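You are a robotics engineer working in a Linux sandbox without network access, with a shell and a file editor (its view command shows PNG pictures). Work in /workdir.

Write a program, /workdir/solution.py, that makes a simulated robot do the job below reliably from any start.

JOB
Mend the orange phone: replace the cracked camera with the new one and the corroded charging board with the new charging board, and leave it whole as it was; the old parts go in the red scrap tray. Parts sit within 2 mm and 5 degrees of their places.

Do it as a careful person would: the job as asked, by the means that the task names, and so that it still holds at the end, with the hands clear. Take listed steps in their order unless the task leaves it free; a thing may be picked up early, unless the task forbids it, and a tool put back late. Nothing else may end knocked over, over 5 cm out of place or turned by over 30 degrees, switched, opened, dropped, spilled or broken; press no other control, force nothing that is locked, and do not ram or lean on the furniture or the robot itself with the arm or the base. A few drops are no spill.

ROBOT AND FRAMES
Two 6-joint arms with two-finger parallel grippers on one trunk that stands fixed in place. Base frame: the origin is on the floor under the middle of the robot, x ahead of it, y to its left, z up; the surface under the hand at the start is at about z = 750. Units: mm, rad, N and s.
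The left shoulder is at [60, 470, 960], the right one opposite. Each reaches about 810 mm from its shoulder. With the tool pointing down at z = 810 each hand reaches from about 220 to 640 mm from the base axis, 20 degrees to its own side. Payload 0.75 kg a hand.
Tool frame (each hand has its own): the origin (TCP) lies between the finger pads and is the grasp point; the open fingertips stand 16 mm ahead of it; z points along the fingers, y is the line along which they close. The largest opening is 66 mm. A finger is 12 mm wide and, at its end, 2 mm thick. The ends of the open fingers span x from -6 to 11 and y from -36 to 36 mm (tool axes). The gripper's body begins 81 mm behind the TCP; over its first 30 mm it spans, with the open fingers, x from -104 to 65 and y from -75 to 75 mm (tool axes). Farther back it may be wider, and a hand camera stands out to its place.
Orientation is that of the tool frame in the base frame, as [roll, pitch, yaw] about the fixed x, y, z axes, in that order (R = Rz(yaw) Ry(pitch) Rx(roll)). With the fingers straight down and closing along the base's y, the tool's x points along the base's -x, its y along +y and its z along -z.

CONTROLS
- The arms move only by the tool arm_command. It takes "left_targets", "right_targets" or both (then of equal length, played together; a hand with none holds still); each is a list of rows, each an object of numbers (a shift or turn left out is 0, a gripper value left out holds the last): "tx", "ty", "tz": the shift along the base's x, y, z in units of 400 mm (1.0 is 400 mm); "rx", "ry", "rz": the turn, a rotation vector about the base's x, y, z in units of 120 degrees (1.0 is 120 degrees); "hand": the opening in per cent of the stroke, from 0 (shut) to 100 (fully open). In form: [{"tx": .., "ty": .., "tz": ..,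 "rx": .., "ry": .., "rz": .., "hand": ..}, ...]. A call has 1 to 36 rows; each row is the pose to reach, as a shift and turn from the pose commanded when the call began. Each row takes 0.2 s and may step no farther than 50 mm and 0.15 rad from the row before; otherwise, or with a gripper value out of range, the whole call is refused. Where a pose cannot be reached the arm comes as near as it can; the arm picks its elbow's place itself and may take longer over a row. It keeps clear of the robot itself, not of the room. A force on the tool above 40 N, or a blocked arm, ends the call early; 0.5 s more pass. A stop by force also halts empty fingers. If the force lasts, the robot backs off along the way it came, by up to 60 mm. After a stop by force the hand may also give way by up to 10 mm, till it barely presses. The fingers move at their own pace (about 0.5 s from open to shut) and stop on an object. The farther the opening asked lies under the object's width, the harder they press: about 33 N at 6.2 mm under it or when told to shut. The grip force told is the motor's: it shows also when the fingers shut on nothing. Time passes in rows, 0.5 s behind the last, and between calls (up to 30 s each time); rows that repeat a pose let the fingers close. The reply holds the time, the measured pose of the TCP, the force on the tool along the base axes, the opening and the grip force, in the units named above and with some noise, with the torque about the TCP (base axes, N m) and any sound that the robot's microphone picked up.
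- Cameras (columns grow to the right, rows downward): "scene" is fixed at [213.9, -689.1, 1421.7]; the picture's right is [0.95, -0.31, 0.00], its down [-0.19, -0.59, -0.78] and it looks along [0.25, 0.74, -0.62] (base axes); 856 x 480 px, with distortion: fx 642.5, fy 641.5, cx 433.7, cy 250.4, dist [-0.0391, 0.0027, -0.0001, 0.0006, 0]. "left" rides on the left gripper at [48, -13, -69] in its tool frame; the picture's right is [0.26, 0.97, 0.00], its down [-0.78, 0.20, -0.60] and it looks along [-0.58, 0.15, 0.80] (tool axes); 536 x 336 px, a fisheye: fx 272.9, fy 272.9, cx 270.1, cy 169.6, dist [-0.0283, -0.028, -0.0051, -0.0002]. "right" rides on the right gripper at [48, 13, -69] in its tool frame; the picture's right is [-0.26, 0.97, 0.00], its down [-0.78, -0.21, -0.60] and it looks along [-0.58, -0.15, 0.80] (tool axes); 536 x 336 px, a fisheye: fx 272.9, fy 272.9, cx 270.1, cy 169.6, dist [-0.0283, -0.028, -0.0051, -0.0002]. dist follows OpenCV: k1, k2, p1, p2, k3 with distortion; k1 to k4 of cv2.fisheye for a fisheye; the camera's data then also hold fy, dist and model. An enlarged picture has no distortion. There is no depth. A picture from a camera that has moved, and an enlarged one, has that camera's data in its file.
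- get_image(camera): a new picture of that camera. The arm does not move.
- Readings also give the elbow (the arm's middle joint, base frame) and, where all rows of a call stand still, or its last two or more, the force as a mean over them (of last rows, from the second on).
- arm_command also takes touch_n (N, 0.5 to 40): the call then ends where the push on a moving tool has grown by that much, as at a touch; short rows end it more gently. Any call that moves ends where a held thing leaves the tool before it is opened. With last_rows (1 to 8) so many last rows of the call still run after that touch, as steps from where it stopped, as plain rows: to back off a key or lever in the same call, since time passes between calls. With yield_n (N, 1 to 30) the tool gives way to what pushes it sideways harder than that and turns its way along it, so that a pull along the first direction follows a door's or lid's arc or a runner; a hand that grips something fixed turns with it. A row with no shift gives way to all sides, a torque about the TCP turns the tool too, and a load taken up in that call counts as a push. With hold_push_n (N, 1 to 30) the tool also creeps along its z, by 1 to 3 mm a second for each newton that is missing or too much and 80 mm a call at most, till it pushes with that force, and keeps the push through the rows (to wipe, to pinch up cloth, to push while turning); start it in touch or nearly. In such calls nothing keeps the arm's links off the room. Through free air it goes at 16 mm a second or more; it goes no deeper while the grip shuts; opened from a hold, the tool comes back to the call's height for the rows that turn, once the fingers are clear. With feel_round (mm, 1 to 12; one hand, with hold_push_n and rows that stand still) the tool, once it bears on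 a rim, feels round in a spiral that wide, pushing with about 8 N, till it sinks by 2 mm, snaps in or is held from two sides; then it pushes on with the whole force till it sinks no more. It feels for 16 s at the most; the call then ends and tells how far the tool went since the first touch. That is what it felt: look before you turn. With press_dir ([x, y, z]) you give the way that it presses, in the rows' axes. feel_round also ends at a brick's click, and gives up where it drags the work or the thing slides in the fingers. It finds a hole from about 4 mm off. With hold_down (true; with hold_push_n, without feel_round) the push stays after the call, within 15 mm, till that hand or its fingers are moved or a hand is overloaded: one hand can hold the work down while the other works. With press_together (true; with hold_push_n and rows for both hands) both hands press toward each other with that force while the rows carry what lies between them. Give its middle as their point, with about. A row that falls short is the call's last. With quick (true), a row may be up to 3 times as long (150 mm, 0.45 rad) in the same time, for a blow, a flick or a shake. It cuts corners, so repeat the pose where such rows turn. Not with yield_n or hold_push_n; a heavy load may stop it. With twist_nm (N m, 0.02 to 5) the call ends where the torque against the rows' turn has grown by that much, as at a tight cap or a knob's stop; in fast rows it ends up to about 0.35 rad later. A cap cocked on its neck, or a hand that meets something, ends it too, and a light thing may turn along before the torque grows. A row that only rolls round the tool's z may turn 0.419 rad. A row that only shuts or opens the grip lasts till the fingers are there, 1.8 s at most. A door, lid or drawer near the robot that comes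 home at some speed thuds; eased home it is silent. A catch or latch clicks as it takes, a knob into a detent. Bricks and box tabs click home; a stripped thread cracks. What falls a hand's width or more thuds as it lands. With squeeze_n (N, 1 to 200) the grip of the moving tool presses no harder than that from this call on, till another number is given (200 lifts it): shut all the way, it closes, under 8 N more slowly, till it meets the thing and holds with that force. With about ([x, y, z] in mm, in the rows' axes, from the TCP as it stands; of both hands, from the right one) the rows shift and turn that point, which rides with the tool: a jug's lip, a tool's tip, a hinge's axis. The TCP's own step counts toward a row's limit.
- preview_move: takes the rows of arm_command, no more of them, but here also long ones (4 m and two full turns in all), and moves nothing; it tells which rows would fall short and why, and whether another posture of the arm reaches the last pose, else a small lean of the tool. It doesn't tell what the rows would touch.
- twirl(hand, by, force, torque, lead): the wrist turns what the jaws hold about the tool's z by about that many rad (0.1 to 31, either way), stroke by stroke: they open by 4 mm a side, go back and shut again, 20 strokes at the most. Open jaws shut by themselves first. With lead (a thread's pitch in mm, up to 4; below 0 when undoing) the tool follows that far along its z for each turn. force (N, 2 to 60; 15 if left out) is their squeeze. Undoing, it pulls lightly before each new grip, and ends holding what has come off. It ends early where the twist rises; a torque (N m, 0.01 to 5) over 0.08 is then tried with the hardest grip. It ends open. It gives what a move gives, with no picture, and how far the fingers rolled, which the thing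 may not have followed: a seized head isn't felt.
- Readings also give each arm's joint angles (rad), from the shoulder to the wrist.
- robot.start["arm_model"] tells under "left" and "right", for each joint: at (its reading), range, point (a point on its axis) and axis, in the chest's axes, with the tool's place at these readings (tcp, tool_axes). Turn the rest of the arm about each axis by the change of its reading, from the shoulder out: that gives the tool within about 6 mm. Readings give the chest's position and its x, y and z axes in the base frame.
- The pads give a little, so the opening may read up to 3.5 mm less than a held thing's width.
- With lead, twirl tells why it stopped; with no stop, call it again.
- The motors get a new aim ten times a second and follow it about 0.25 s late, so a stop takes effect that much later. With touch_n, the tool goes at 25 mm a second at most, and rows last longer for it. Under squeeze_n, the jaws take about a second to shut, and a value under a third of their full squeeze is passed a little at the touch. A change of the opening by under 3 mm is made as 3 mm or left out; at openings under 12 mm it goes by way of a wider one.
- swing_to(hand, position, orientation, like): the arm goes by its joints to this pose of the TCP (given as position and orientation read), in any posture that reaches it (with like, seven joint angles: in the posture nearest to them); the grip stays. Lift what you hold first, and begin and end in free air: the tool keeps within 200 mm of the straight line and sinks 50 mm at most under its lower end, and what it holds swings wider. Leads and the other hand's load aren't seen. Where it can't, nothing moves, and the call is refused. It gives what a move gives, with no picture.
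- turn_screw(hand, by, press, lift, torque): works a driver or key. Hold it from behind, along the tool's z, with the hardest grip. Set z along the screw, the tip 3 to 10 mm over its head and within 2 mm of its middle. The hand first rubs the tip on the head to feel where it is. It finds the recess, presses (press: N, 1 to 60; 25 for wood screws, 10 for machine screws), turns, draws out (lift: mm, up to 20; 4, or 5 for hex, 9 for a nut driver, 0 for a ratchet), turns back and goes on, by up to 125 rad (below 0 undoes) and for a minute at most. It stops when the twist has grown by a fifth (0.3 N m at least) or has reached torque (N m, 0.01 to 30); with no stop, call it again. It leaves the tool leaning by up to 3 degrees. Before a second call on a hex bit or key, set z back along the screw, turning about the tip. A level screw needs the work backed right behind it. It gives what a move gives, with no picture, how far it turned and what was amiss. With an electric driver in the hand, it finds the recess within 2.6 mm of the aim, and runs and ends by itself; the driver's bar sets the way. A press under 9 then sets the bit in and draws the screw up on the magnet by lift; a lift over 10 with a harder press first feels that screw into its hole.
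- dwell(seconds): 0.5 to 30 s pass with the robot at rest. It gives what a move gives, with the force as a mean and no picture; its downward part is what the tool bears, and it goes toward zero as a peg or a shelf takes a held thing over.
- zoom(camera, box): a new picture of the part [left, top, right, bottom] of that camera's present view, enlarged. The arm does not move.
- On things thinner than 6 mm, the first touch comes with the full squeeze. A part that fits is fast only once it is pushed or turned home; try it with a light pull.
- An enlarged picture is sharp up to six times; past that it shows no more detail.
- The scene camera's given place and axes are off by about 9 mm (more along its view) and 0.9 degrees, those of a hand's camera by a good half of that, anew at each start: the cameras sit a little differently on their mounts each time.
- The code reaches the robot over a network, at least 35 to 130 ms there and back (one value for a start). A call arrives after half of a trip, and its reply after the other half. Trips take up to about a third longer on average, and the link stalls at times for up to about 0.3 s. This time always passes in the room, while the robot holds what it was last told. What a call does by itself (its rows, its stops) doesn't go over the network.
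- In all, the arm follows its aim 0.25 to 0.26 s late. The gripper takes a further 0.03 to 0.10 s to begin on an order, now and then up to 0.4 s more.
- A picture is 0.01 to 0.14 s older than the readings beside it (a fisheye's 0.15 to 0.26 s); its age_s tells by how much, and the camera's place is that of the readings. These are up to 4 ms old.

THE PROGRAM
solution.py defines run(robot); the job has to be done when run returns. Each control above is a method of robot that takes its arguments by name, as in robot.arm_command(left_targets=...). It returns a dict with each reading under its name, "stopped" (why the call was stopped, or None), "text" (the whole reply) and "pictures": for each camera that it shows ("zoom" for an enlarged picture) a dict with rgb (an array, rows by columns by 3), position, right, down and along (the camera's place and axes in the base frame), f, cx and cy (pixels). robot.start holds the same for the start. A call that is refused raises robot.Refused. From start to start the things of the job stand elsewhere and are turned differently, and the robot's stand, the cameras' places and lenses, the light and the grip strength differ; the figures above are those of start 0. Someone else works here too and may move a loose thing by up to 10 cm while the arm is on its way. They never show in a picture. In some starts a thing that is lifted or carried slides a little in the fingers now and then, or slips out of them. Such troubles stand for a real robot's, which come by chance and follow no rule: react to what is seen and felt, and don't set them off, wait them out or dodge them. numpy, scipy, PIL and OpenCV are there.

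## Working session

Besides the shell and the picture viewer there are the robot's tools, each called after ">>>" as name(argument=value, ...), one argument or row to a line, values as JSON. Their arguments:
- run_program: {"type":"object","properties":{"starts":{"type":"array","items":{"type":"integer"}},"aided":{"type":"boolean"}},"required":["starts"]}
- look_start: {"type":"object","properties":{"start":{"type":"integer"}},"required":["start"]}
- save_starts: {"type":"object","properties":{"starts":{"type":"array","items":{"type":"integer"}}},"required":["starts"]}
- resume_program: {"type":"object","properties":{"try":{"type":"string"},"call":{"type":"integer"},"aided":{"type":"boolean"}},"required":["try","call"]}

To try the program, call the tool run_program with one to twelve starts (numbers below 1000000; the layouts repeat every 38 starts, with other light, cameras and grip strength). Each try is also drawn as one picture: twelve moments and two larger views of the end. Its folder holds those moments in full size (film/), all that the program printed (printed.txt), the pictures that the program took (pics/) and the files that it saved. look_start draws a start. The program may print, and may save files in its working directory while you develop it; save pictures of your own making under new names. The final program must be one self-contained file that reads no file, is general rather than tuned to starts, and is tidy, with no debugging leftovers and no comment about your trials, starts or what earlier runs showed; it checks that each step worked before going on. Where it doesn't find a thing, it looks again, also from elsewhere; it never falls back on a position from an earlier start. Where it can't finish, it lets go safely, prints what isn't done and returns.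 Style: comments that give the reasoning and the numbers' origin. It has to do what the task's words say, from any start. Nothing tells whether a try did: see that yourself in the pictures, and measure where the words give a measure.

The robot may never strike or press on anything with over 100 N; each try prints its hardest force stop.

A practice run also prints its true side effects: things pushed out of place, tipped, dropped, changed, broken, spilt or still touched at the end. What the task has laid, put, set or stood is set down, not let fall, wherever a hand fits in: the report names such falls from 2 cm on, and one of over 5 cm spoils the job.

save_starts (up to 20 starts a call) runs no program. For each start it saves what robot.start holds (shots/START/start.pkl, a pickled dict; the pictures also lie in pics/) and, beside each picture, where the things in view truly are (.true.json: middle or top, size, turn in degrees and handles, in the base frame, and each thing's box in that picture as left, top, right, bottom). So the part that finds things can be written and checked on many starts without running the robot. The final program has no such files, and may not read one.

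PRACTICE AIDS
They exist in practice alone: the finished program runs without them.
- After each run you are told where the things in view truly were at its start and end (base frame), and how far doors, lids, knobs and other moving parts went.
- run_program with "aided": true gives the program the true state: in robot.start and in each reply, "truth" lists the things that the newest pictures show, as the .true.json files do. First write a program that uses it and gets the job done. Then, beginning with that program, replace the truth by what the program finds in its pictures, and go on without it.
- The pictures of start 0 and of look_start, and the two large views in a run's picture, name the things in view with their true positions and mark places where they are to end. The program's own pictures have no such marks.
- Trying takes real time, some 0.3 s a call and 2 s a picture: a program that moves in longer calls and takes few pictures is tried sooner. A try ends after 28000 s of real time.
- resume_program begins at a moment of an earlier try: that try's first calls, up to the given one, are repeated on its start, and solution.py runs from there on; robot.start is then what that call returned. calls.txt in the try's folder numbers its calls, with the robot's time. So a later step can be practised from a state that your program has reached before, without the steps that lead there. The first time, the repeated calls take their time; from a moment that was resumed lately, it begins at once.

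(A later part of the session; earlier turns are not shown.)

```bash
cd /workdir && cp solution.py /tmp/solution_final_v2.py && cat src/e_hand.py && sed -n 1,330p src/f_job.py
```

```text
# ---------------------------------------------------------------- looking with a hand

# Boxes of the hand camera's picture; the fingertips are near column 268, row 105.
WIDE, MIDDLE = [70, 20, 470, 280], [120, 10, 420, 200]
PICTURE_AGE = 0.2  # s; the hand cameras' pictures are about this much older than the readings
SWING_HEIGHT = 125.0  # a swing may dip by 50 mm, and the fingertips must still clear the phone


def facing(heading, lean=0.0):
    """The tool's axes with the fingers down, or leaning so that they point a little ahead."""
    return rot((0, 0, heading)) @ rot((0, -lean, 0)) @ DOWN


class Hand(Arm):
    """An arm that tells from its camera where its tool truly is."""

    def __init__(self, robot, side, sounds):
        super().__init__(robot, side, sounds)
        picture = robot.start["pictures"][side]
        self.centre, self.f = (picture["cx"], picture["cy"]), picture["f"]
        self.size = np.array(picture["rgb"].shape[1::-1])
        self.sign = 1 if side == "left" else -1
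        self.looked = None  # the tool's pose at the last look
        self.calibrated = False

    def view(self, box):
        """An enlarged picture, which unlike the fisheye's own has no distortion."""
        reply = self.robot.zoom(camera=self.side, box=box)
        self.listen(reply)
        view = View(reply["pictures"]["zoom"])
        self.attach([view])
        return view

    def attach(self, views):
        """Give the views the poses of the camera and the fingers, as these are now believed to be."""
        for view in views:
            view.pose, view.fingers = self.tool @ self.mount, (finger_shape(self.opening), self.tool)

    def box(self, point, radius):
        """The part of the fisheye's picture that shows this much round a point."""
        ray = carry(inv(self.tool @ self.mount), point)
        half = np.clip(self.f * radius / norm(ray), 90, 150) * np.array([1, 0.7])
        middle = np.clip(self.centre + self.f * unit(ray[:2]) * np.arccos(unit(ray)[2]), half, self.size - half)
        return [int(v) for v in np.r_[middle - half, middle + half]]

    def park(self):
        """Rise clear of the bench and go to the robot's side, out of the other arm's way."""
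        if self.tool[2, 3] < SWING_HEIGHT:
            self.move(shifted(self.tool, (0, 0, SWING_HEIGHT - self.tool[2, 3])))
        self.swing(pose((300, 300 * self.sign, 1050), DOWN))

    def enter(self, point):
        """Swing in over the bench and come down to where the grid round this point shows well."""
        high, low = self.gaze(point, SWING_HEIGHT, 0), self.gaze(point, 80, 0)
        q = None if high is None or low is None else self.solve(high)
        if q is None:
            raise Mishap("a place is out of the arm's reach")
        self.swing(self.forward(q)[0])
        self.move(low)
        self.looked = None
        if not self.calibrated:
            self.calibrate()

    def calibrate(self):
        """Find where the camera sits on the hand from the outline of the fingers."""
        corner = pose(self.mount[:3, 3])
        ahead = inv(self.mount) @ corner
        sightings = []
        for opening in (40, STROKE):
            self.fingers(opening)
            for box in (WIDE, MIDDLE):
                sightings.append((self.view(box), ahead, finger_edges(self.opening).moved(inv(corner))))
        found, share = fit_edges(sightings, spread((6, 4, 5), 0.5))
        note("mount", inv(ahead @ found @ inv(corner))[:3, 3], six(found)[3:] / DEG, share)  #DEV
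        if share < 0.7:
            raise Mishap("the fingers do not stand out from what is behind them")
        self.mount, self.calibrated = inv(ahead @ found @ inv(corner)), True

    def align(self, views, tool, edges, scene, sigma, search=True):
        """Fit the tool's pose, from a guess, to these edges: the pose and the share of them seen."""
        self.rest = gap(tool, self.modelled(self.q, self.errors)[0])
        self.attach(views)
        shown = [seen_edges(view, scene + [view.fingers], edges).moved(inv(tool)) for view in views]
        found, share = fit_edges([(view, inv(self.mount), seen) for view, seen in zip(views, shown)], sigma, search)
        return tool @ inv(found), share * min(1, sum(map(len, shown)) / 60)

    def locate(self, fixed, scene, boxes):
        """Look, and correct the tool's pose by the mat's grid and the things that stand fast."""
        time.sleep(PICTURE_AGE)  # or the first picture may show the end of the move
        views, guess = [self.view(box) for box in boxes], self.tool
        things = Edges.join(shape.edges.moved(place) for shape, place in fixed)
        # Seen flatter than 35 degrees, the phone's edges crowd together and mislead the fit by up to 2 mm.
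        things = things.only(unit(views[0].pose[:3, 3] - things.points)[:, 2] > np.sin(35 * DEG))
        edges = Edges.join([things, grid_edges(guess[:2, 3], 70 + guess[2, 3])])
        tool, share = guess, 0
        if self.looks:  # the farther the hand has come since the last look, the more it may be off
            way = np.inf if self.looked is None else norm(gap(guess, self.looked) / spread(50, 15))
            tool, share = self.align(views, guess, edges, scene, spread(1, 0.35) * min(1 + way, 4.5))
        # The bare readings may be 12 mm and 10 degrees off. A right fit shows about 0.8 of the edges, a wrong one 0.4.
        for sought, sigma in ((edges, spread(6, 2.5)), (things, spread(8, 3)), (edges, spread(6, 5))):
            if share < (0.6 if self.looks else 0.75):
                rough, _ = self.align(views, guess, sought, scene, sigma)
                other = self.align(views, rough, edges, scene, spread(2, 0.7))
                tool, share = other if other[1] > share + 0.08 else (tool, share)
        if norm(tool[:3, 3] - guess[:3, 3]) > 0.7:  # other edges are hidden from there
            tool, share = self.align(views, tool, edges, scene, spread(1, 0.35), False)
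        note("located", self.side, tool[:3, 3], gap(tool, guess)[:3], gap(tool, guess)[3:] / DEG, round(share, 2))  #DEV
        if share < (0.45 if self.looks else 0.6):
            self.rest = gap(guess, self.modelled(self.q, self.errors)[0])
            raise Mishap("the mat's grid is not to be seen")
        self.learn(tool)
        self.looked = tool
        self.attach(views)
        for view in views:  #DEV
            note("view", view, self.tool, self.opening)  #DEV
        return views

    def gaze(self, point, height, turn):
        """A pose, the fingertips at this height, from which the point shows between the fingers.

        The hand faces the point from the shoulder's side, or from this far round it.
        """
        toward = (point - self.shoulder)[:2]
        lean = np.clip((norm(toward) - 340) / 5, -25, 0) * DEG  # back, near the shoulder, to keep the wrist out
        axes = facing(np.arctan2(toward[1], toward[0]) + turn, lean)
        camera = self.mount[:3, 3]
        drop = height - point[2] + TIP - camera[2]
        for slope in np.arange(0.6, 1.5, 0.1):  # ahead over down; the tips themselves are at 0.5
            tool = pose(point - axes @ (camera + drop * np.array([-slope, -camera[1] / 85, 1])), axes)
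            if np.isfinite(self.strain(tool)):
                return tool
        return None


# ---------------------------------------------------------------- the parts and how they are held

class Grip:
    """A way to hold a part: the frame between the fingertips and the tool's pose, in the part's frame."""

    def __init__(self, frame, width, lean, cost):
        self.frame, self.width, self.cost = frame, width, cost
        self.opening = min(STROKE, width + 7)
        self.shut = width - 8  # gives the full squeeze; fingers that shut farther would fling a part that slips
        # A leaning fingertip holds near its lower corner, and that corner must not go any deeper.
        axes = facing(0, lean)
        touch = axes @ (TIPS + (0.14 * lean / DEG, 0, 0))
        self.tool = frame @ pose((-touch[0], 0, -(axes @ (TIPS + (5, 0, 0)))[2]), axes)


class Part:
    """A thing of the job and where it was last seen."""

    def __init__(self, name, shape, sides=(), least=0.65):
        """Each of the sides to hold it by is (x, y, z, yaw, width, cost). Least is the share of edges that shows it."""
        self.name, self.shape, self.least = name, shape, least
        # Each 6 degrees of lean give the arm 20 mm more reach; the most leaves little of a fingertip to hold with.
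        self.grips = [Grip(flat(x, y, z, (yaw + flip) * DEG), width, lean * DEG, cost + 12 * (lean > 24))
                      for x, y, z, yaw, width, cost in sides for flip in (0, 180) for lean in range(0, 31, 6)]
        self.gate = 53 + np.ptp(shape.corners[:, 1]) / 2  # this far to the phone's side it is clear of the holder
        self.place = None
        self.sure = False  # it has been measured where it lies
        self.sightings = []  # (share of edges, pose) while it is being sought

    def accept(self):
        """Take the best sighting for the part's place."""
        if not self.sightings:
            raise Trouble(f"the {self.name} is nowhere to be seen")
        self.place, self.sure, self.sightings = max(self.sightings, key=lambda s: s[0])[1], True, []

    @property
    def middle(self):
        return carry(self.place, self.shape.foot)

    def agrees(self, place, other, mm):
        """Whether two poses of the part differ by less than this, in shift and in the turn of its rim."""
        foot = pose(self.shape.foot)
        miss = gap(place @ foot, other @ foot)
        return norm(miss[:3]) < mm and norm(miss[3:]) * self.shape.radius < mm


# The tips go to about 2 mm over a part's underside, so they stay clear of what it lies on. The
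# first sides are those that leave room in the phone; the others serve where these are blocked.
BACK_SIDES = [(0, 0, 35.3, 0, 64, 0), (-25, 0, 35.3, 0, 64, 4), (25, 0, 35.3, 0, 64, 4)]
BATTERY_SIDES = [(-5, 0, 35, 0, 54, 0), (-22, 0, 35, 0, 54, 4), (12, 0, 35, 0, 54, 4), (-5, 0, 35, 90, 62, 5)]
SPEAKER_SIDES = [(-50.7, 0, 35, 0, 58, 0), *((-50.7, y, 35, 90, 26, 4 + abs(y) / 10) for y in (0, -18, 18))]
COVER_SIDES = [(46, 0, 35, 0, 58, 0), *((46, y, 35, 90, 36, 4 + abs(y) / 10) for y in (0, -18, 18))]
CAMERA_SIDES = [(51, 17, 34.4, 0, 12, 0), (51, 17, 34.4, 90, 12, 1)]
BOARD_SIDES = [(-48, 0, 34.4, 0, 20, 0), (-52.5, 0, 34.4, 90, 18, 20)]  # by its steel can, or by can and port


# ---------------------------------------------------------------- the job

ASIDE, BETWEEN, SCRAP, SEAT = "aside", "down on the way", "in the scrap tray", "in the phone"
TRAY_FLOOR, PAD, PEDESTAL = 4.0, 2.4, 11.0  # heights; the new parts wait on pedestals on a pad
LEVELS = (0.0, PAD, PEDESTAL)
CLEARLY = 0.73  # from two sides a part shows 0.8 to 1 of its edges, and what only resembles it 0.3 to 0.7
NEAR = spread((0.8, 0.6, 1.5), (0.8, 0.8, 0.5))
ROUND = spread((1.6, 1.6, 0.8), 1.5)  # of the fingers round a part, whose sides are 3 mm high
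FINE = spread((0.3, 0.3, 0.9), (0.5, 0.5, 0.25))  # a seat draws a part in from 1.4 mm and 1 degree
BENCH = ((450, -120), (450, 30), (450, -270), (330, -120), (330, 100), (330, -330), (570, -150))  # places to look at
VOTES = 4  # the most that old pictures count for or against bare mat, since things may be moved
OVERHANG = (70, 42, 31)  # the bounds of the room under the phone and its jaws, with 3 mm to spare sideways
RELAY = 5.0  # what it is worth, in an arm's strain, not to set a part down on the way


class Job:
    def __init__(self, robot):
        self.robot = robot
        self.sounds = []  # a part "snap"s as it clicks in and "pop"s as it comes out
        self.unexplained = 0  # pops that no pressing has undone
        self.hands = Hand(robot, "right", self.sounds), Hand(robot, "left", self.sounds)
        self.hand = None  # the one at work; the other is parked
        self.back = Part("phone back", BACK, BACK_SIDES)
        self.battery = Part("battery", BATTERY, BATTERY_SIDES, 0.55)
        self.speaker = Part("speaker housing", SPEAKER, SPEAKER_SIDES, 0.55)
        self.cover = Part("mainboard cover", COVER, COVER_SIDES, 0.55)
        self.old_camera = Part("cracked camera", CAMERA, CAMERA_SIDES, 0.55)
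        self.new_camera = Part("new camera", CAMERA, CAMERA_SIDES)
        self.old_board = Part("corroded charging board", BOARD, BOARD_SIDES, 0.42)
        self.new_board = Part("new charging board", BOARD, BOARD_SIDES, 0.55)
        self.tray = Part("scrap tray", TRAY, least=0.55)
        self.lids = [self.back, self.battery, self.speaker, self.cover]  # what has to come off first, in this order
        self.parts = [*self.lids, self.old_camera, self.old_board, self.new_camera, self.new_board, self.tray]
        self.phone = None  # the pose of the phone, and so of every part that sits in it
        self.load = self.grip = self.hold = None  # the part in the hand, and its pose in the tool's frame
        self.mat = np.zeros((600, 600), int)  # the pictures' votes for bare mat, in squares of 2 mm

    # -- looking

    def scene(self, *without):
        """The models of all that is known, as (shape, pose)."""
        if self.load:
            self.load.place = self.hand.tool @ self.hold
        things = [(part.shape, part.place) for part in self.parts if part.place is not None and part not in without]
        return things + [(shape, self.phone) for shape in (HOLDER, CHASSIS) if self.phone is not None]

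    def look(self, point=None, radius=0.0):
        """Take a wide picture, and a closer one of what lies round a point, and locate the hand by them."""
        boxes = [WIDE] if point is None else [WIDE, self.hand.box(point, radius + 10)]
        scene = self.scene()
        views = self.hand.locate([thing for thing in scene if thing[1] is self.phone], scene, boxes)
        ground = lattice(views[0].pose[:3, 3] * (1, 1, 0), 260, 2)
        colours = views[0].without(scene + [views[0].fingers])[views[0].cells(carry(inv(views[0].pose), ground))]
        self.mat[self.squares(ground)] += np.where(is_mat(colours), 2, -1) * np.isfinite(colours[:, 0])
        self.mat = np.clip(self.mat, -VOTES, VOTES)
        return views

    @staticmethod
    def squares(points):
        return tuple(np.moveaxis(np.clip((points[..., :2] + (200, 600)) / 2, 0, 599).astype(int), -1, 0))

    def use(self, hand):
        """Bring this hand over the mat, after parking the other."""
        if hand is self.hand:
            return
        if self.hand:
            self.hand.park()
            if not hand.looks:  # both arms stand on one base
                hand.errors[6:12] = self.hand.errors[6:12]
        self.hand = hand
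        middle = np.array(BENCH[0] + (0,)) if self.phone is None else self.phone[:3, 3]
        for x, y in ((-80, 50), (-20, 80), (-120, 0), (-120, 100), (-80, -80), (0, 200), (-120, -200)):
            try:
                hand.enter(middle + (x, y * hand.sign, 0))
                self.look()
                return
            except Mishap as mishap:
                print(f"Looking from elsewhere: {mishap}")
        raise Trouble(f"the {hand.side} hand does not find the mat")

    def watch(self, point, radius, height, turn):
        """Look at a point from this height and side, with either hand. No views if that fails."""
        for hand in sorted(self.hands, key=lambda hand: hand is not self.hand):
            if hand.gaze(point, height, turn * DEG) is not None:
                self.use(hand)
                tool = hand.gaze(point, height, turn * DEG)
                try:
                    if tool is not None:
                        self.travel(tool, STROKE)
                        return self.look(point, radius)
                except Mishap as mishap:
                    print(f"Looking from elsewhere: {mishap}")
                    break
        return []

    def taken(self, part, place):
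        """Whether this place is that of the part's twin: the old and the new look alike."""
        return any(other.shape is part.shape and other is not part and other.place is not None
                   and norm((carry(place, part.shape.foot) - other.middle)[:2]) < 9 for other in self.parts)

    def rests(self, part, place, views):
        """Whether the part could lie like this: not sunk into other things, nor higher over them than a pedestal."""
        if self.phone is None or part is self.tray:  # the holder is not known yet, and things lie in the tray
            return True
        sole, middle = carry(place, part.shape.sole), carry(place, part.shape.foot)
        core = middle + 0.6 * (sole - middle)  # its rim may be under the phone
        for other in self.parts:  # a loose thing that is in its way may have been shoved aside
            if other.sure and other.place is not self.phone:
                if (Relief([(other.shape, other.place)], middle)(core) > np.maximum(core[:, 2], 0) + 3).any():
                    _, share = measure(views, self.scene(part, other), other.shape, other.place, spread(1, 1))
                    other.sure = share >= other.least
        relief = Relief(self.scene(part, *(other for other in self.parts if not other.sure)), middle)
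        return (core[:, 2] < relief(core) - 3).mean() < 0.25 and relief.gap(sole) < PEDESTAL + 3

    def spot(self, part, views, middle, radius):
        """The places, best first, at which these pictures seem to show the part."""
        shape, scene, fallen = part.shape, self.scene(part), part.place is not None and part is not self.tray
        raised = BACK.foot[2] if self.phone is None else PEDESTAL if part.place is None and part.grips else 0.0
        sigma = spread((2.5, 2.5, 0.5), (0.5, 0.5, 3 + 50 / shape.radius)) + spread((0, 0, 2), (5, 5, 0)) * fallen

        def plausible(view, place):
            if part is self.tray:  # its outline alone is too like the pad's
                floor = view.pixels(carry(inv(view.pose) @ place, 0.7 * shape.sole))
                return is_red(view.sample(floor[None])).mean() > 0.3
            return not self.taken(part, place)

        found = []
        for view in views:
            places = likely_places(view, shape, middle, radius, Relief(scene, middle), raised, fallen)
            for score, place in [p for p in places if plausible(view, p[1])][:5]:
                place, share = measure(views, scene, shape, place, sigma)
                note("spot", part, place, share, score)  #DEV
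                if share > part.least - 0.05 and score > 0.35:
                    found.append((score + share, place))
        return [place for _, place in sorted(found, key=lambda f: -f[0])]

    def inspect(self, part, place):
        """Measure a part from two sides, which also gives its height. True if it is clearly, or still, there."""
        shape, views = part.shape, []
        middle = carry(place, shape.foot)
        for turn in (-25, 25, 0, -50):
            if len(views) < 2:
                views += self.watch(middle, shape.radius + 10, max(middle[2] + 25, 50, 1.2 * shape.radius), turn)[-1:]
        if not views:
            return False
        scene = self.scene(part)
        guesses = [place] + self.spot(part, views[:1], middle, 25)[:2] + self.spot(part, views[1:], middle, 25)[:1]
        sight = middle - views[0].pose[:3, 3]
        guesses += [shifted(guess, sight * (level - carry(guess, shape.foot)[2]) / sight[2])
                    for guess in guesses[1:2] for level in (0, PEDESTAL) if part.grips and middle[2] < 15]
        sigma = spread(2, (4, 4, 3 + 30 / shape.radius))
        place, share = max((measure(views, scene, shape, guess, sigma) for guess in guesses), key=lambda m: m[1])
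        if share < 0.85:  # a steep tilt takes a second go
            place, share = max((place, share), measure(views, scene, shape, place, sigma), key=lambda m: m[1])
        note("inspected", part, place, share)  #DEV
        # Nearly level and nearly at the height of something to lie on means that it lies on that.
        middle = carry(place, shape.foot)
        levels = (0,) if part is self.tray else (*LEVELS, Relief(scene, middle)(middle))
        level = min(levels, key=lambda level: abs(level - middle[2]))
        if part is self.tray or abs(level - middle[2]) < 1.4 and tilt_of(place) < 1.3 / shape.radius and level < 20:
            place = flat(*middle[:2], level, yaw_of(place)) @ pose(-shape.foot)
            place, level_share = measure(views, scene, shape, place, spread((1, 1, 0.01), (0.01, 0.01, 2)))
            share = level_share if part is self.tray else max(share, level_share)
        if shape is CAMERA:  # it looks the same from all four sides, so it has turned least
            before = yaw_of(self.phone if part.place is None else part.place)
            quarters = np.round((before - yaw_of(place)) / (np.pi / 2))
            place = place @ flat(*shape.foot, quarters * np.pi / 2) @ pose(-shape.foot)
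        if share >= part.least and not self.taken(part, place) and self.rests(part, place, views):
            part.sightings.append((share, place))
            if share >= CLEARLY or part.place is not None and part.agrees(place, part.place, 2):
                part.accept()
        return part.sure

    def search(self, parts, lookouts):
        """Look round these points, each from a given side, till all the parts are clearly seen."""
        for point, turn in lookouts:
            if not all(part.sure for part in parts):
                views = self.watch(point, 100, 100, turn)
                for part in parts:
                    if not part.sure:
                        any(self.inspect(part, place) for place in self.spot(part, views, point, 130)[:2])
        for part in parts:
            if not part.sure:
                part.accept()

    def find(self, part):
        """Find a part that is not where it was: it may have fallen, or have been moved by 10 cm."""
        middle = part.middle * (1, 1, 0)
        ways = ((0, 0, 0), (0, 0, -45), (0, 0, 45), (-60, 0, 0), (0, -70, -40), (0, 70, 0), (50, 0, 30), (0, 0, -90))
        self.inspect(part, part.place)
        self.search([part], [(middle + (x, y, 0), turn) for x, y, turn in ways])

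    def survey(self):
        """Find the phone, and everything else that the job needs before it is opened."""
        self.hands[1].park()
        self.use(self.hands[0])
        self.search([self.back], [(np.array([x, y, 0.0]), 0) for x, y in BENCH])
        # It is clamped level, at the height of its holder.
        place = flat(*self.back.middle[:2], 0, yaw_of(self.back.place))
        views = []
        for x, turn in ((-20, -60), (20, 0), (0, -30)):
            views += self.watch(carry(place, (x, 0, BACK.top)), BACK.radius, 65, turn)
        self.phone, share = measure(views, [], BACK, place, spread((1, 1, 0.001), (0.001, 0.001, 1)))
        note("phone", self.phone, share)  #DEV
        if share < self.back.least:
            raise Trouble("the phone does not show well enough to be measured")
        for part in [*self.lids, self.old_camera, self.old_board]:
            part.place, part.sure = self.phone, True
        around = ((-60, 140), (60, 140), (-150, 60), (-60, -140), (60, -140), (-150, -60), (-130, 200), (30, 220))
        lookouts = [(self.phone[:3, 3] + (x, y, 0), turn) for turn in (0, -35) for x, y in around]
        self.search([self.new_camera, self.new_board, self.tray], lookouts)

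    def see(self, part, views=None, mm=2.5):
        """Measure a part again where it lies; it has not changed its height."""
        views = views or self.look(part.middle, part.shape.radius)
        sigma = spread((mm, mm, 0.05), (0.05, 0.05, mm * (0.6 + 12 / part.shape.radius)))
        place, share = measure(views, self.scene(part), part.shape, part.place, sigma)
        note("see", part, place, share)  #DEV
        if share >= part.least and not (part.place is self.phone and part.agrees(place, self.phone, 0.8)):
            part.place = place
        elif share < part.least and part.place is not self.phone:  # in the phone, glare on its steel can hide a part
            part.sure = False
            raise Mishap(f"the {part.name} is not where it was")

    def see_load(self, sigma=spread((0.4, 0.05, 0.25), (0.2, 0.3, 0.05))):
        """Measure how the part sits in the fingers, for it may have slid or turned between them.

        Their faces keep it centred and square, so it is free only in their plane.
        """
        part, hand, frame = self.load, self.hand, self.grip.frame
        if abs(hand.opening + 1.1 - self.grip.width) > 2:  # the pads give by 1.1 mm
            raise Mishap(f"the fingers have lost the {part.name}")
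        views = self.look(carry(hand.tool, TIPS), part.shape.radius)
        scene = self.scene(part)
        place, share = measure(views, scene, part.shape, part.place, sigma, frame)
        if share < 0.85:
            slid = measure(views, scene, part.shape, part.place, spread((3, 0.05, 1.5), (1, 7, 0.05)), frame)
            if slid[1] > share + 0.12:
                place, share = slid
        note("load", part, place, share, six(inv(part.place @ frame) @ place @ frame))  #DEV
        if share > 0.4:
            self.hold = inv(hand.tool) @ place
        return views

    # -- planning

    def spots(self, part, where):
        """The poses in which the part could be put there, and what each costs."""
        shape = part.shape
        if where == SEAT:
            return self.phone[None], np.zeros(1)
        if where == SCRAP:
            middle, extent, margins, turns = self.tray.middle + (0, 0, TRAY_FLOOR), (55, 5), (3, 6), 24
        else:
            middle, extent, margins, turns = self.phone[:3, 3], (255, 15), (7, 15), 12
        feet = lattice(middle, *extent)
        yaws = yaw_of(self.phone) + np.linspace(0, 2 * np.pi, turns, endpoint=False)
        places = np.repeat([flat(0, 0, 0, yaw) @ pose(-shape.foot) for yaw in yaws], len(feet), 0)
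        feet = np.tile(feet, (turns, 1))
        places[:, :3, 3] += feet
        sole = np.vstack([(shape.sole - shape.foot) * size + shape.foot for size in (1, 0.7, 0.35)])
        points, scene = carry_all(places, sole), self.scene(part)
        under, around = (Relief(scene, middle, margin)(points) - middle[2] for margin in margins)
        free, roomy = (abs(under) < 1).all(1), (abs(around) < 1).all(1)
        if where == SCRAP:  # where little of the tray is within reach, the one old part may have to go on the other
            inside, rise = ((under > -1) & (under < 6)).all(1), under.max(1)
            places[:, 2, 3] += rise
            return places[inside], (norm(feet - middle, axis=1) / 60 + 1.5 * ~roomy + 3 * rise)[inside]
        # Bare mat, and not beyond the phone, where the hand would come near the leaflet.
        bare = cv2.morphologyEx((self.mat > 0).astype(np.uint8), cv2.MORPH_CLOSE, np.ones((4, 4), np.uint8))
        bare = cv2.erode(bare, np.ones((9, 9), np.uint8))
        free &= bare[self.squares(points)].all(1) & (feet[:, 0] < middle[0] + 50)
```

```bash
cd /workdir && sed -n 330,720p src/f_job.py
```

```text
        free &= bare[self.squares(points)].all(1) & (feet[:, 0] < middle[0] + 50)
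        abreast = abs((feet - middle) @ self.phone[:3, 1])  # the way on to the phone is by its side
        cost = norm(feet - part.middle, axis=1) / 100 + 2 * ~roomy + np.maximum(part.gate - abreast, 0) / 30
        if where == ASIDE:  # what both hands reach is kept free for passing parts on
            farther = np.max([norm((feet - hand.shoulder)[:, :2], axis=1) for hand in self.hands], 0)
            cost += np.maximum(720 - farther, 0) / 30
        return places[free], cost[free]

    def costs(self, part, hand, grips, places):
        """For each grip and each pose of the part: the arm's strain, and how tight it is for the fingers."""
        exact, roomy = (Relief(self.scene(part), part.middle, margin) for margin in (0, 4))
        costs = []
        for grip in grips:
            tools = places @ grip.tool
            cost = hand.strain(tools)
            within = np.isfinite(cost)
            points = carry_all(tools[within], hand_points(grip.opening))
            # The soft arm bears a graze of 1 mm. As a last resort, a finger's sloping back may wedge a part free.
            graze, tight = np.maximum(-exact.gap(points), 0), np.clip(-roomy.gap(points), 0, 4)
            cost[within] += 8 * graze + np.select([graze > 14, graze > 1], [np.inf, 50]) + tight / 2
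            costs.append(cost + grip.cost / 2)
        return np.array(costs)

    def plan(self, part, where, failed):
        """Choose hand, grip and goal. Where no one grip will do, the goal is a stop on the mat.

        A hand and a side to hold by are liked less for each time that they have failed.
        """
        def table(places):
            return np.array([self.costs(part, hand, part.grips, places) for hand in self.hands])

        doubt = [[(hand is not self.hand) + 1.5 * sum(h is hand and (g.frame == grip.frame).all() for h, g in failed)
                  for grip in part.grips] for hand in self.hands]
        start = table(part.place[None]) + np.array(doubt)[..., None]
        goals, liking = self.spots(part, where)
        end = table(goals) + liking
        total = start + end
        if where != ASIDE and total.size and not total.min() < RELAY + start.min() + end.min():
            stops, liking = self.spots(part, BETWEEN)
            stop = table(stops)
            relayed = start + stop + liking + RELAY + (stop + end.min(2, keepdims=True)).min((0, 1))
            if relayed.min(initial=np.inf) < total.min():
                goals, total, where = stops, relayed, BETWEEN
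        if not total.size or np.isinf(total.min()):
            raise Trouble(f"there is no way to take the {part.name} and put it {where}")
        hand, grip, goal = np.unravel_index(total.argmin(), total.shape)
        note("plan", part, where, self.hands[hand].side, part.grips[grip], goals[goal], total.min())  #DEV
        return self.hands[hand], part.grips[grip], goals[goal], where

    # -- moving

    def gates(self, tools):
        """The poses beside the phone by which the load has to go from the one tool pose to the other.

        A load goes on or off the phone straight across a long side. If it slips there, it slides
        down lengthwise and stays face up; over the phone's end a narrow part rolls on its back.
        """
        middles = [carry(inv(self.phone) @ tool @ self.hold, self.load.shape.foot)[:2] for tool in tools]
        on = [(abs(middle) < CHASSIS.corners.max(0)[:2]).all() for middle in middles]
        side = np.copysign(self.load.gate, middles[on.index(False)][1]) if any(on) and not all(on) else 0
        return [shifted(tool, (side - y) * self.phone[:3, 1])
                for tool, (_, y) in zip(tools, middles) if abs(y) < abs(side)]

    def travel(self, goal, opening=None):
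        """Go to a pose over whatever lies between. A load is carried low, so that it cannot fall far."""
        hand, way, stops = self.hand, [self.hand.tool], [goal]
        points, floor, clearance, pace = hand_points(max(hand.opening, opening or 0)), 55, 18, 25
        if self.load:
            points, floor, clearance, pace = np.vstack([points, carry(self.hold, self.load.shape.sole)]), 24, 9, 12
            stops = self.gates(way + stops) + stops
        for stop in stops:  # the turn about the vertical is kept apart, so that it goes the way the wrist can
            start, turn = way[-1], heading_of(stop) - heading_of(way[-1])
            change = gap(shifted(stop, (0, 0, 0, 0, 0, -turn)), start)
            count = 1 + int(max(norm(change[:3]), 150 * abs(turn), 150 * norm(change[3:])) / pace)
            shares = np.arange(1, count + 1) / count
            way += [shifted(shifted(start, change * share), (0, 0, 0, 0, 0, turn * share)) for share in shares]
        relief = Relief(self.scene(self.load), (way[0][:3, 3] + goal[:3, 3]) / 2, pace - 2)
        points, steps = carry_all(np.array(way), points), np.arange(len(way))
        lifts = np.maximum(np.maximum(clearance - relief.gap(points), floor - points[..., 2].min(1)), 0)
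        lifts = (lifts - pace * abs(steps[:, None] - steps)).max(1)  # no steeper than 45 degrees
        way = [shifted(tool, (0, 0, lift)) for tool, lift in zip(way, lifts)]
        hand.move(way[0], *way, pace=1.5 * pace, opening=opening)
        if lifts[-1] > 2:
            hand.move(goal, pace=10)

    def over(self, place, height):
        """The tool's pose that puts the load this high over a place."""
        return shifted(place @ inv(self.hold), (0, 0, height))

    def height(self, place):
        """How high the load's middle is over where it would be at a place."""
        return (carry(self.hand.tool @ self.hold, self.load.shape.foot) - carry(place, self.load.shape.foot))[2]

    def pick(self, part, grip):
        """Take a part, looking again on the way down, and lift it clear."""
        hand = self.hand

        def over(height):
            return shifted(part.place @ grip.tool, height * part.place[:3, 2])

        self.travel(over(24), grip.opening)
        self.see(part)
        # The last way down is the shoulder's arc. It is centred where the tips pass the part's top
        # if they barely clear it, and otherwise near the end.
        depth, tight = part.shape.top - grip.frame[2, 3], grip.opening - grip.width < 5
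        centred = depth if tight else 1.0
        for _ in range(4):
            hand.move(over(11), pace=5)
            self.see(part, mm=1)
            poised = shifted(over(centred), (depth + 1.5 - centred) * hand.slant())
            hand.move(poised, pace=2)
            hand.settle(poised, NEAR * (0.7 if tight else 1), 6, slanted=True)
            hand.sink(gap(hand.tool, over(0))[2])
            note("down", gap(hand.tool, over(0)))  #DEV
            # If it stays higher than this, a fingertip has landed on the part.
            if gap(hand.tool, over(0))[2] < depth - 0.8 and hand.settle(over(0), ROUND, 4, free=False):
                break
        else:
            part.sure = False
            raise Mishap(f"the fingers do not get round the {part.name}")
        before = hand.tool
        hand.fingers(grip.shut)
        note("gripped", hand.opening, gap(hand.tool, before)[:3])  #DEV
        if abs(hand.opening + 1.1 - grip.width) > 2:
            part.sure = False
            raise Mishap(f"the fingers have missed the {part.name}")
        # The fingers have centred the part between them and turned it square. The jolt may have
        # moved the hand, most likely after they had it.
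        miss = six(inv(before @ inv(grip.tool) @ grip.frame) @ part.place @ grip.frame) * (1, 0, 1, 1, 1, 0)
        self.load, self.grip, self.hold = part, grip, inv(grip.tool) @ grip.frame @ small(miss) @ inv(grip.frame)
        jolt = abs(gap(hand.tool, before)) / 2
        self.see_load(spread((0.5 + norm(jolt[:2]), 0.1, 0.15 + jolt[2]), (0.2, 0.2, 0.1)))
        # The soft arm pulls with about 1 N for each millimetre that it lags, till the clips let go.
        low = hand.tool
        for pull in (8, 14, 22, 30):
            hand.move(shifted(low, (0, 0, pull)), pace=pull / 8, free=False)
            if gap(hand.tool, low)[2] > 3:
                hand.move(shifted(low, (0, 0, 13)), pace=3)
                self.draw_out()
                return self.see_load()
        self.let_go()
        raise Mishap(f"the {part.name} does not come out")

    def draw_out(self):
        """Take a load that has fallen partly under the phone out sideways; going up would strip it off."""
        sole = carry(inv(self.phone) @ self.hand.tool @ self.hold, self.load.shape.sole)
        side, under = np.sign(sole[:, 1].mean()), (abs(sole) < OVERHANG).all(1)
        if under.any():
            way = side * OVERHANG[1] - side * (side * sole[under, 1]).min()
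            self.hand.move(shifted(self.hand.tool, way * self.phone[:3, 1]), pace=4, free=False)

    def let_go(self):
        """Open the fingers and draw them up, slowly while they are beside the part."""
        self.scene()
        self.hand.fingers(self.grip.opening)
        self.load = None
        self.hand.move(*(shifted(self.hand.tool, (0, 0, z)) for z in (2, 4, 6, 9, 14, 22)))

    def lay(self, goal, where):
        """Set the load down on the mat or in the tray, and see that it lies there."""
        hand, part = self.hand, self.load
        self.travel(self.over(goal, 24))
        views = self.see_load()
        if where == SCRAP:
            before = self.tray.place
            self.see(self.tray, views)
            goal = self.tray.place @ inv(before) @ goal
        hand.move(self.over(goal, 5), pace=6)
        hand.settle(self.over(goal, 5), spread(1.2, 1), 3)
        hand.move(self.over(goal, -0.7), pace=2, free=False)
        for _ in range(3):
            if self.height(goal) > 0.8:
                hand.sink(self.height(goal) + 0.5)
        height = self.height(goal)
        note("laid", height)  #DEV
        self.let_go()
        if abs(height) > 2:
            part.sure = False
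            self.mat[self.squares(lattice(part.middle, 0.7 * part.shape.radius + 4, 1))] = -VOTES
            raise Mishap(f"the {part.name} has come to rest on something")
        part.place = goal
        self.see(part)

    def seat(self):
        """Set the load in its place and push it home, aiming a little differently after each failure."""
        hand, part = self.hand, self.load
        self.travel(self.over(self.phone, 11))
        for attempt, nudge in enumerate(((0, 0), (0, 0), (0.9, 0), (-0.9, 0), (0, 0.9), (0, -0.9))):
            goal, snaps = shifted(self.phone, (*nudge, 0)), hand.sounds.count("snap")
            self.see_load()
            hand.move(self.over(goal, 7), pace=2)
            hand.settle(self.over(goal, 7), NEAR, 5)
            self.see_load()
            # It meets its clips 0.8 mm over its seat, and the last way down is the shoulder's arc.
            poised = shifted(self.over(goal, 0.8), 2 * hand.slant())
            hand.move(poised, pace=1.5, free=False)
            hand.settle(poised, FINE, 10, slanted=True)
            hand.sink(self.height(goal) + 1)
            note("sunk", part, hand.tool @ self.hold, attempt)  #DEV
            if hand.sounds.count("snap") == snaps:
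                hand.bear((5, 9) if part is self.back else (5, 9, 14, 20))  # any harder, and it slides in the fingers
            if hand.sounds.count("snap") > snaps:
                self.let_go()
                return self.confirm(part)
            self.see_load()
            # The fingers are better used on its top: the back takes a harder push than they pass on
            # by its sides, and a part that is held too deep stays up because the fingertips land first.
            rest = shifted(self.phone, (0, 0, np.clip(self.height(self.phone), 0.8, 0.8 + min(attempt, 2))))
            if (part is self.back or attempt) and part.agrees(hand.tool @ self.hold, rest, 1.3):
                self.let_go()
                if self.press(part):
                    return self.confirm(part)
                part.sure = False
                break
            hand.move(self.over(self.phone, 11), pace=2, free=False)
        raise Mishap(f"the {part.name} does not click in")

    def press(self, part):
        """Press with the shut fingertips on a part that lies in its place. True if it clicks."""
        hand, snaps = self.hand, self.hand.sounds.count("snap")
        grips = [grip for grip in part.grips if not grip.cost]
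        grip = grips[np.argmin([hand.strain(self.phone @ grip.tool) for grip in grips])]
        top = shifted(self.phone @ grip.tool, (0, 0, part.shape.top - grip.frame[2, 3]))
        self.travel(shifted(top, (0, 0, 15)), 0)
        self.look()
        hand.move(shifted(top, (0, 0, 4)), pace=3)
        hand.settle(shifted(top, (0, 0, 4)), spread(1, 1), 3)
        hand.move(shifted(top, (0, 0, -1.5)), pace=1.5, free=False)
        if hand.sounds.count("snap") == snaps:
            hand.bear((12, 20, 26, 32) if part is self.back else (9, 15, 22))
        hand.move(shifted(top, (0, 0, 20)), pace=4, free=False)
        hand.fingers(STROKE)
        return hand.sounds.count("snap") > snaps

    def confirm(self, part):
        """Check that a part which has clicked sits in its place."""
        part.place = self.phone
        self.see(part, mm=1)
        # One that rides on its seat's rim seems nearer than it is, so the bound is well under the job's 2 mm.
        if not part.agrees(part.place, self.phone, 1 + part.shape.radius / 100):
            part.sure = False
            raise Mishap(f"the {part.name} sits awry")
        part.place = self.phone

    def loose(self):
        """How many parts lie in the phone unclipped: each of the six that is out accounts for one pop."""
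        out = 6 - sum(part.place is self.phone for part in self.parts)
        return self.sounds.count("pop") - self.sounds.count("snap") - out - self.unexplained

    def secure(self):
        """Press home what has popped out unasked, the last put in first. Pressing a lid presses what is under it."""
        under = {self.back: self.parts[1:], self.cover: [self.new_camera], self.speaker: [self.new_board]}
        hidden = []
        for part in (*self.lids, self.new_board, self.old_board, self.new_camera):
            if part.place is self.phone and part not in hidden:
                hidden += under.get(part, [])
                if self.loose() > 0:
                    note("securing", part.name)  #DEV
                    tools = np.array([self.phone @ grip.tool for grip in part.grips])
                    self.use(min(self.hands, key=lambda hand: hand.strain(tools).min()))
                    if not self.press(part):
                        self.see(part)
                        if part.place is not self.phone:
                            part.sure = False
                            self.bring(part, SEAT)
        if self.back.place is not self.phone or self.loose() < 0:
            self.unexplained += self.loose()

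    def put_down(self):
        """Lower the load on to whatever is under it, and let go."""
        part = self.load
        sole = carry(self.hand.tool @ self.hold, part.shape.sole)
        drop = Relief(self.scene(part), sole[0]).gap(sole)
        self.hand.move(shifted(self.hand.tool, (0, 0, -drop)), pace=3, free=False)
        self.let_go()
        part.sure = False

    def recover(self):
        """After a mishap: get into free air, and put down whatever is still in the hand."""
        hand = self.hand
        if self.load:
            hand.fingers(self.grip.shut)
            if abs(hand.opening + 1.1 - self.grip.width) > 2:
                self.scene()
                self.load.sure, self.load = False, None
        if not self.load:
            hand.fingers(min(STROKE, hand.opening + 7))
        hand.move(shifted(hand.tool, (0, 0, min(8 if self.load else 25, 100 - hand.tool[2, 3]))), pace=3, free=False)
        hand.reset()
        if self.load:
            self.see_load()
            self.grip = copy.copy(self.grip)
            self.grip.tool = inv(self.hold)
            places, liking = self.spots(self.load, BETWEEN)
            costs = self.costs(self.load, hand, [self.grip], places)[0] + liking
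            self.lay(places[costs.argmin()], BETWEEN) if np.isfinite(costs).any() else self.put_down()

    def arrived(self, part, where):
        """Whether the part lies where it belongs."""
        if where == SEAT:
            return part.place is self.phone
        if where == ASIDE:
            return part.middle[2] < 1
        sole = carry(inv(self.tray.place) @ part.place, part.shape.sole)
        return bool((abs(sole) < (47, 59, TRAY.top)).all())

    def bring(self, part, where):
        """Get a part to where it belongs, taking up the work anew after each mishap."""
        shaken, failed = False, []
        for _ in range(16):
            try:
                if shaken:
                    self.recover()
                    shaken = False
                for thing in (self.tray, part, *self.parts):
                    if not thing.sure:
                        self.find(thing)
                if where == SEAT:
                    self.secure()
                if self.arrived(part, where):
                    return
                hand, grip, goal, stage = self.plan(part, where, failed)
                failed.append((hand, grip))
                self.use(hand)
                self.pick(part, grip)
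                self.seat() if stage == SEAT else self.lay(goal, stage)
                failed.clear()  # what failed where it lay before may work now
            except Mishap as mishap:
                print(f"Trying again: {mishap}")
                note("MISHAP", mishap)  #DEV
                shaken = True
        raise Trouble(f"the {part.name} could not be put {where}")

    def steps(self):
        """The leaflet's order: open the phone, change the camera, change the board, close it."""
        return ([(part, ASIDE) for part in self.lids]
                + [(self.old_camera, SCRAP), (self.new_camera, SEAT), (self.old_board, SCRAP), (self.new_board, SEAT)]
                + [(part, SEAT) for part in self.lids[::-1]])

    def review(self):
        """Check the end: no part is unclipped under the back, and no one has taken an old part out of the tray."""
        if self.loose() > 0:
            self.bring(self.back, ASIDE)
            self.bring(self.back, SEAT)
        camera, board = self.old_camera, self.old_board
        # A board that lies on the camera (6 mm from middle to side) hides it, and then stands for both.
        hidden = Relief([(BOARD, board.place)], camera.middle, 6)(camera.middle) > 0
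        self.tray.sure = False
        for part in [board] if hidden else [board, camera]:
            part.sure = False
            self.bring(part, SCRAP)

    def withdraw(self):
        """Put down what is still held, on the mat or else where it is, and take the hand away."""
        for unload in (self.recover, self.recover, self.put_down):
            try:
                if self.load:
                    unload()
                if self.hand:
                    self.hand.park()
                return
            except Mishap as mishap:
                print(f"While withdrawing: {mishap}")


def run(robot):
    job = Job(robot)
    steps = job.steps()
    try:
        job.survey()
        while steps:
            note("checkpoint", job, len(steps))  #DEV
            job.bring(*steps[0])
            steps.pop(0)
        note("checkpoint", job, 0)  #DEV
        job.review()
        print("The phone is mended.")
    except (Trouble, Mishap) as trouble:
        left = "; ".join(f"{part.name} {where}" for part, where in steps) or "the last check"
        print(f"Stopped: {trouble}. Not done: {left}.")
        note("STOPPED", trouble)  #DEV
    finally:
        job.withdraw()
```

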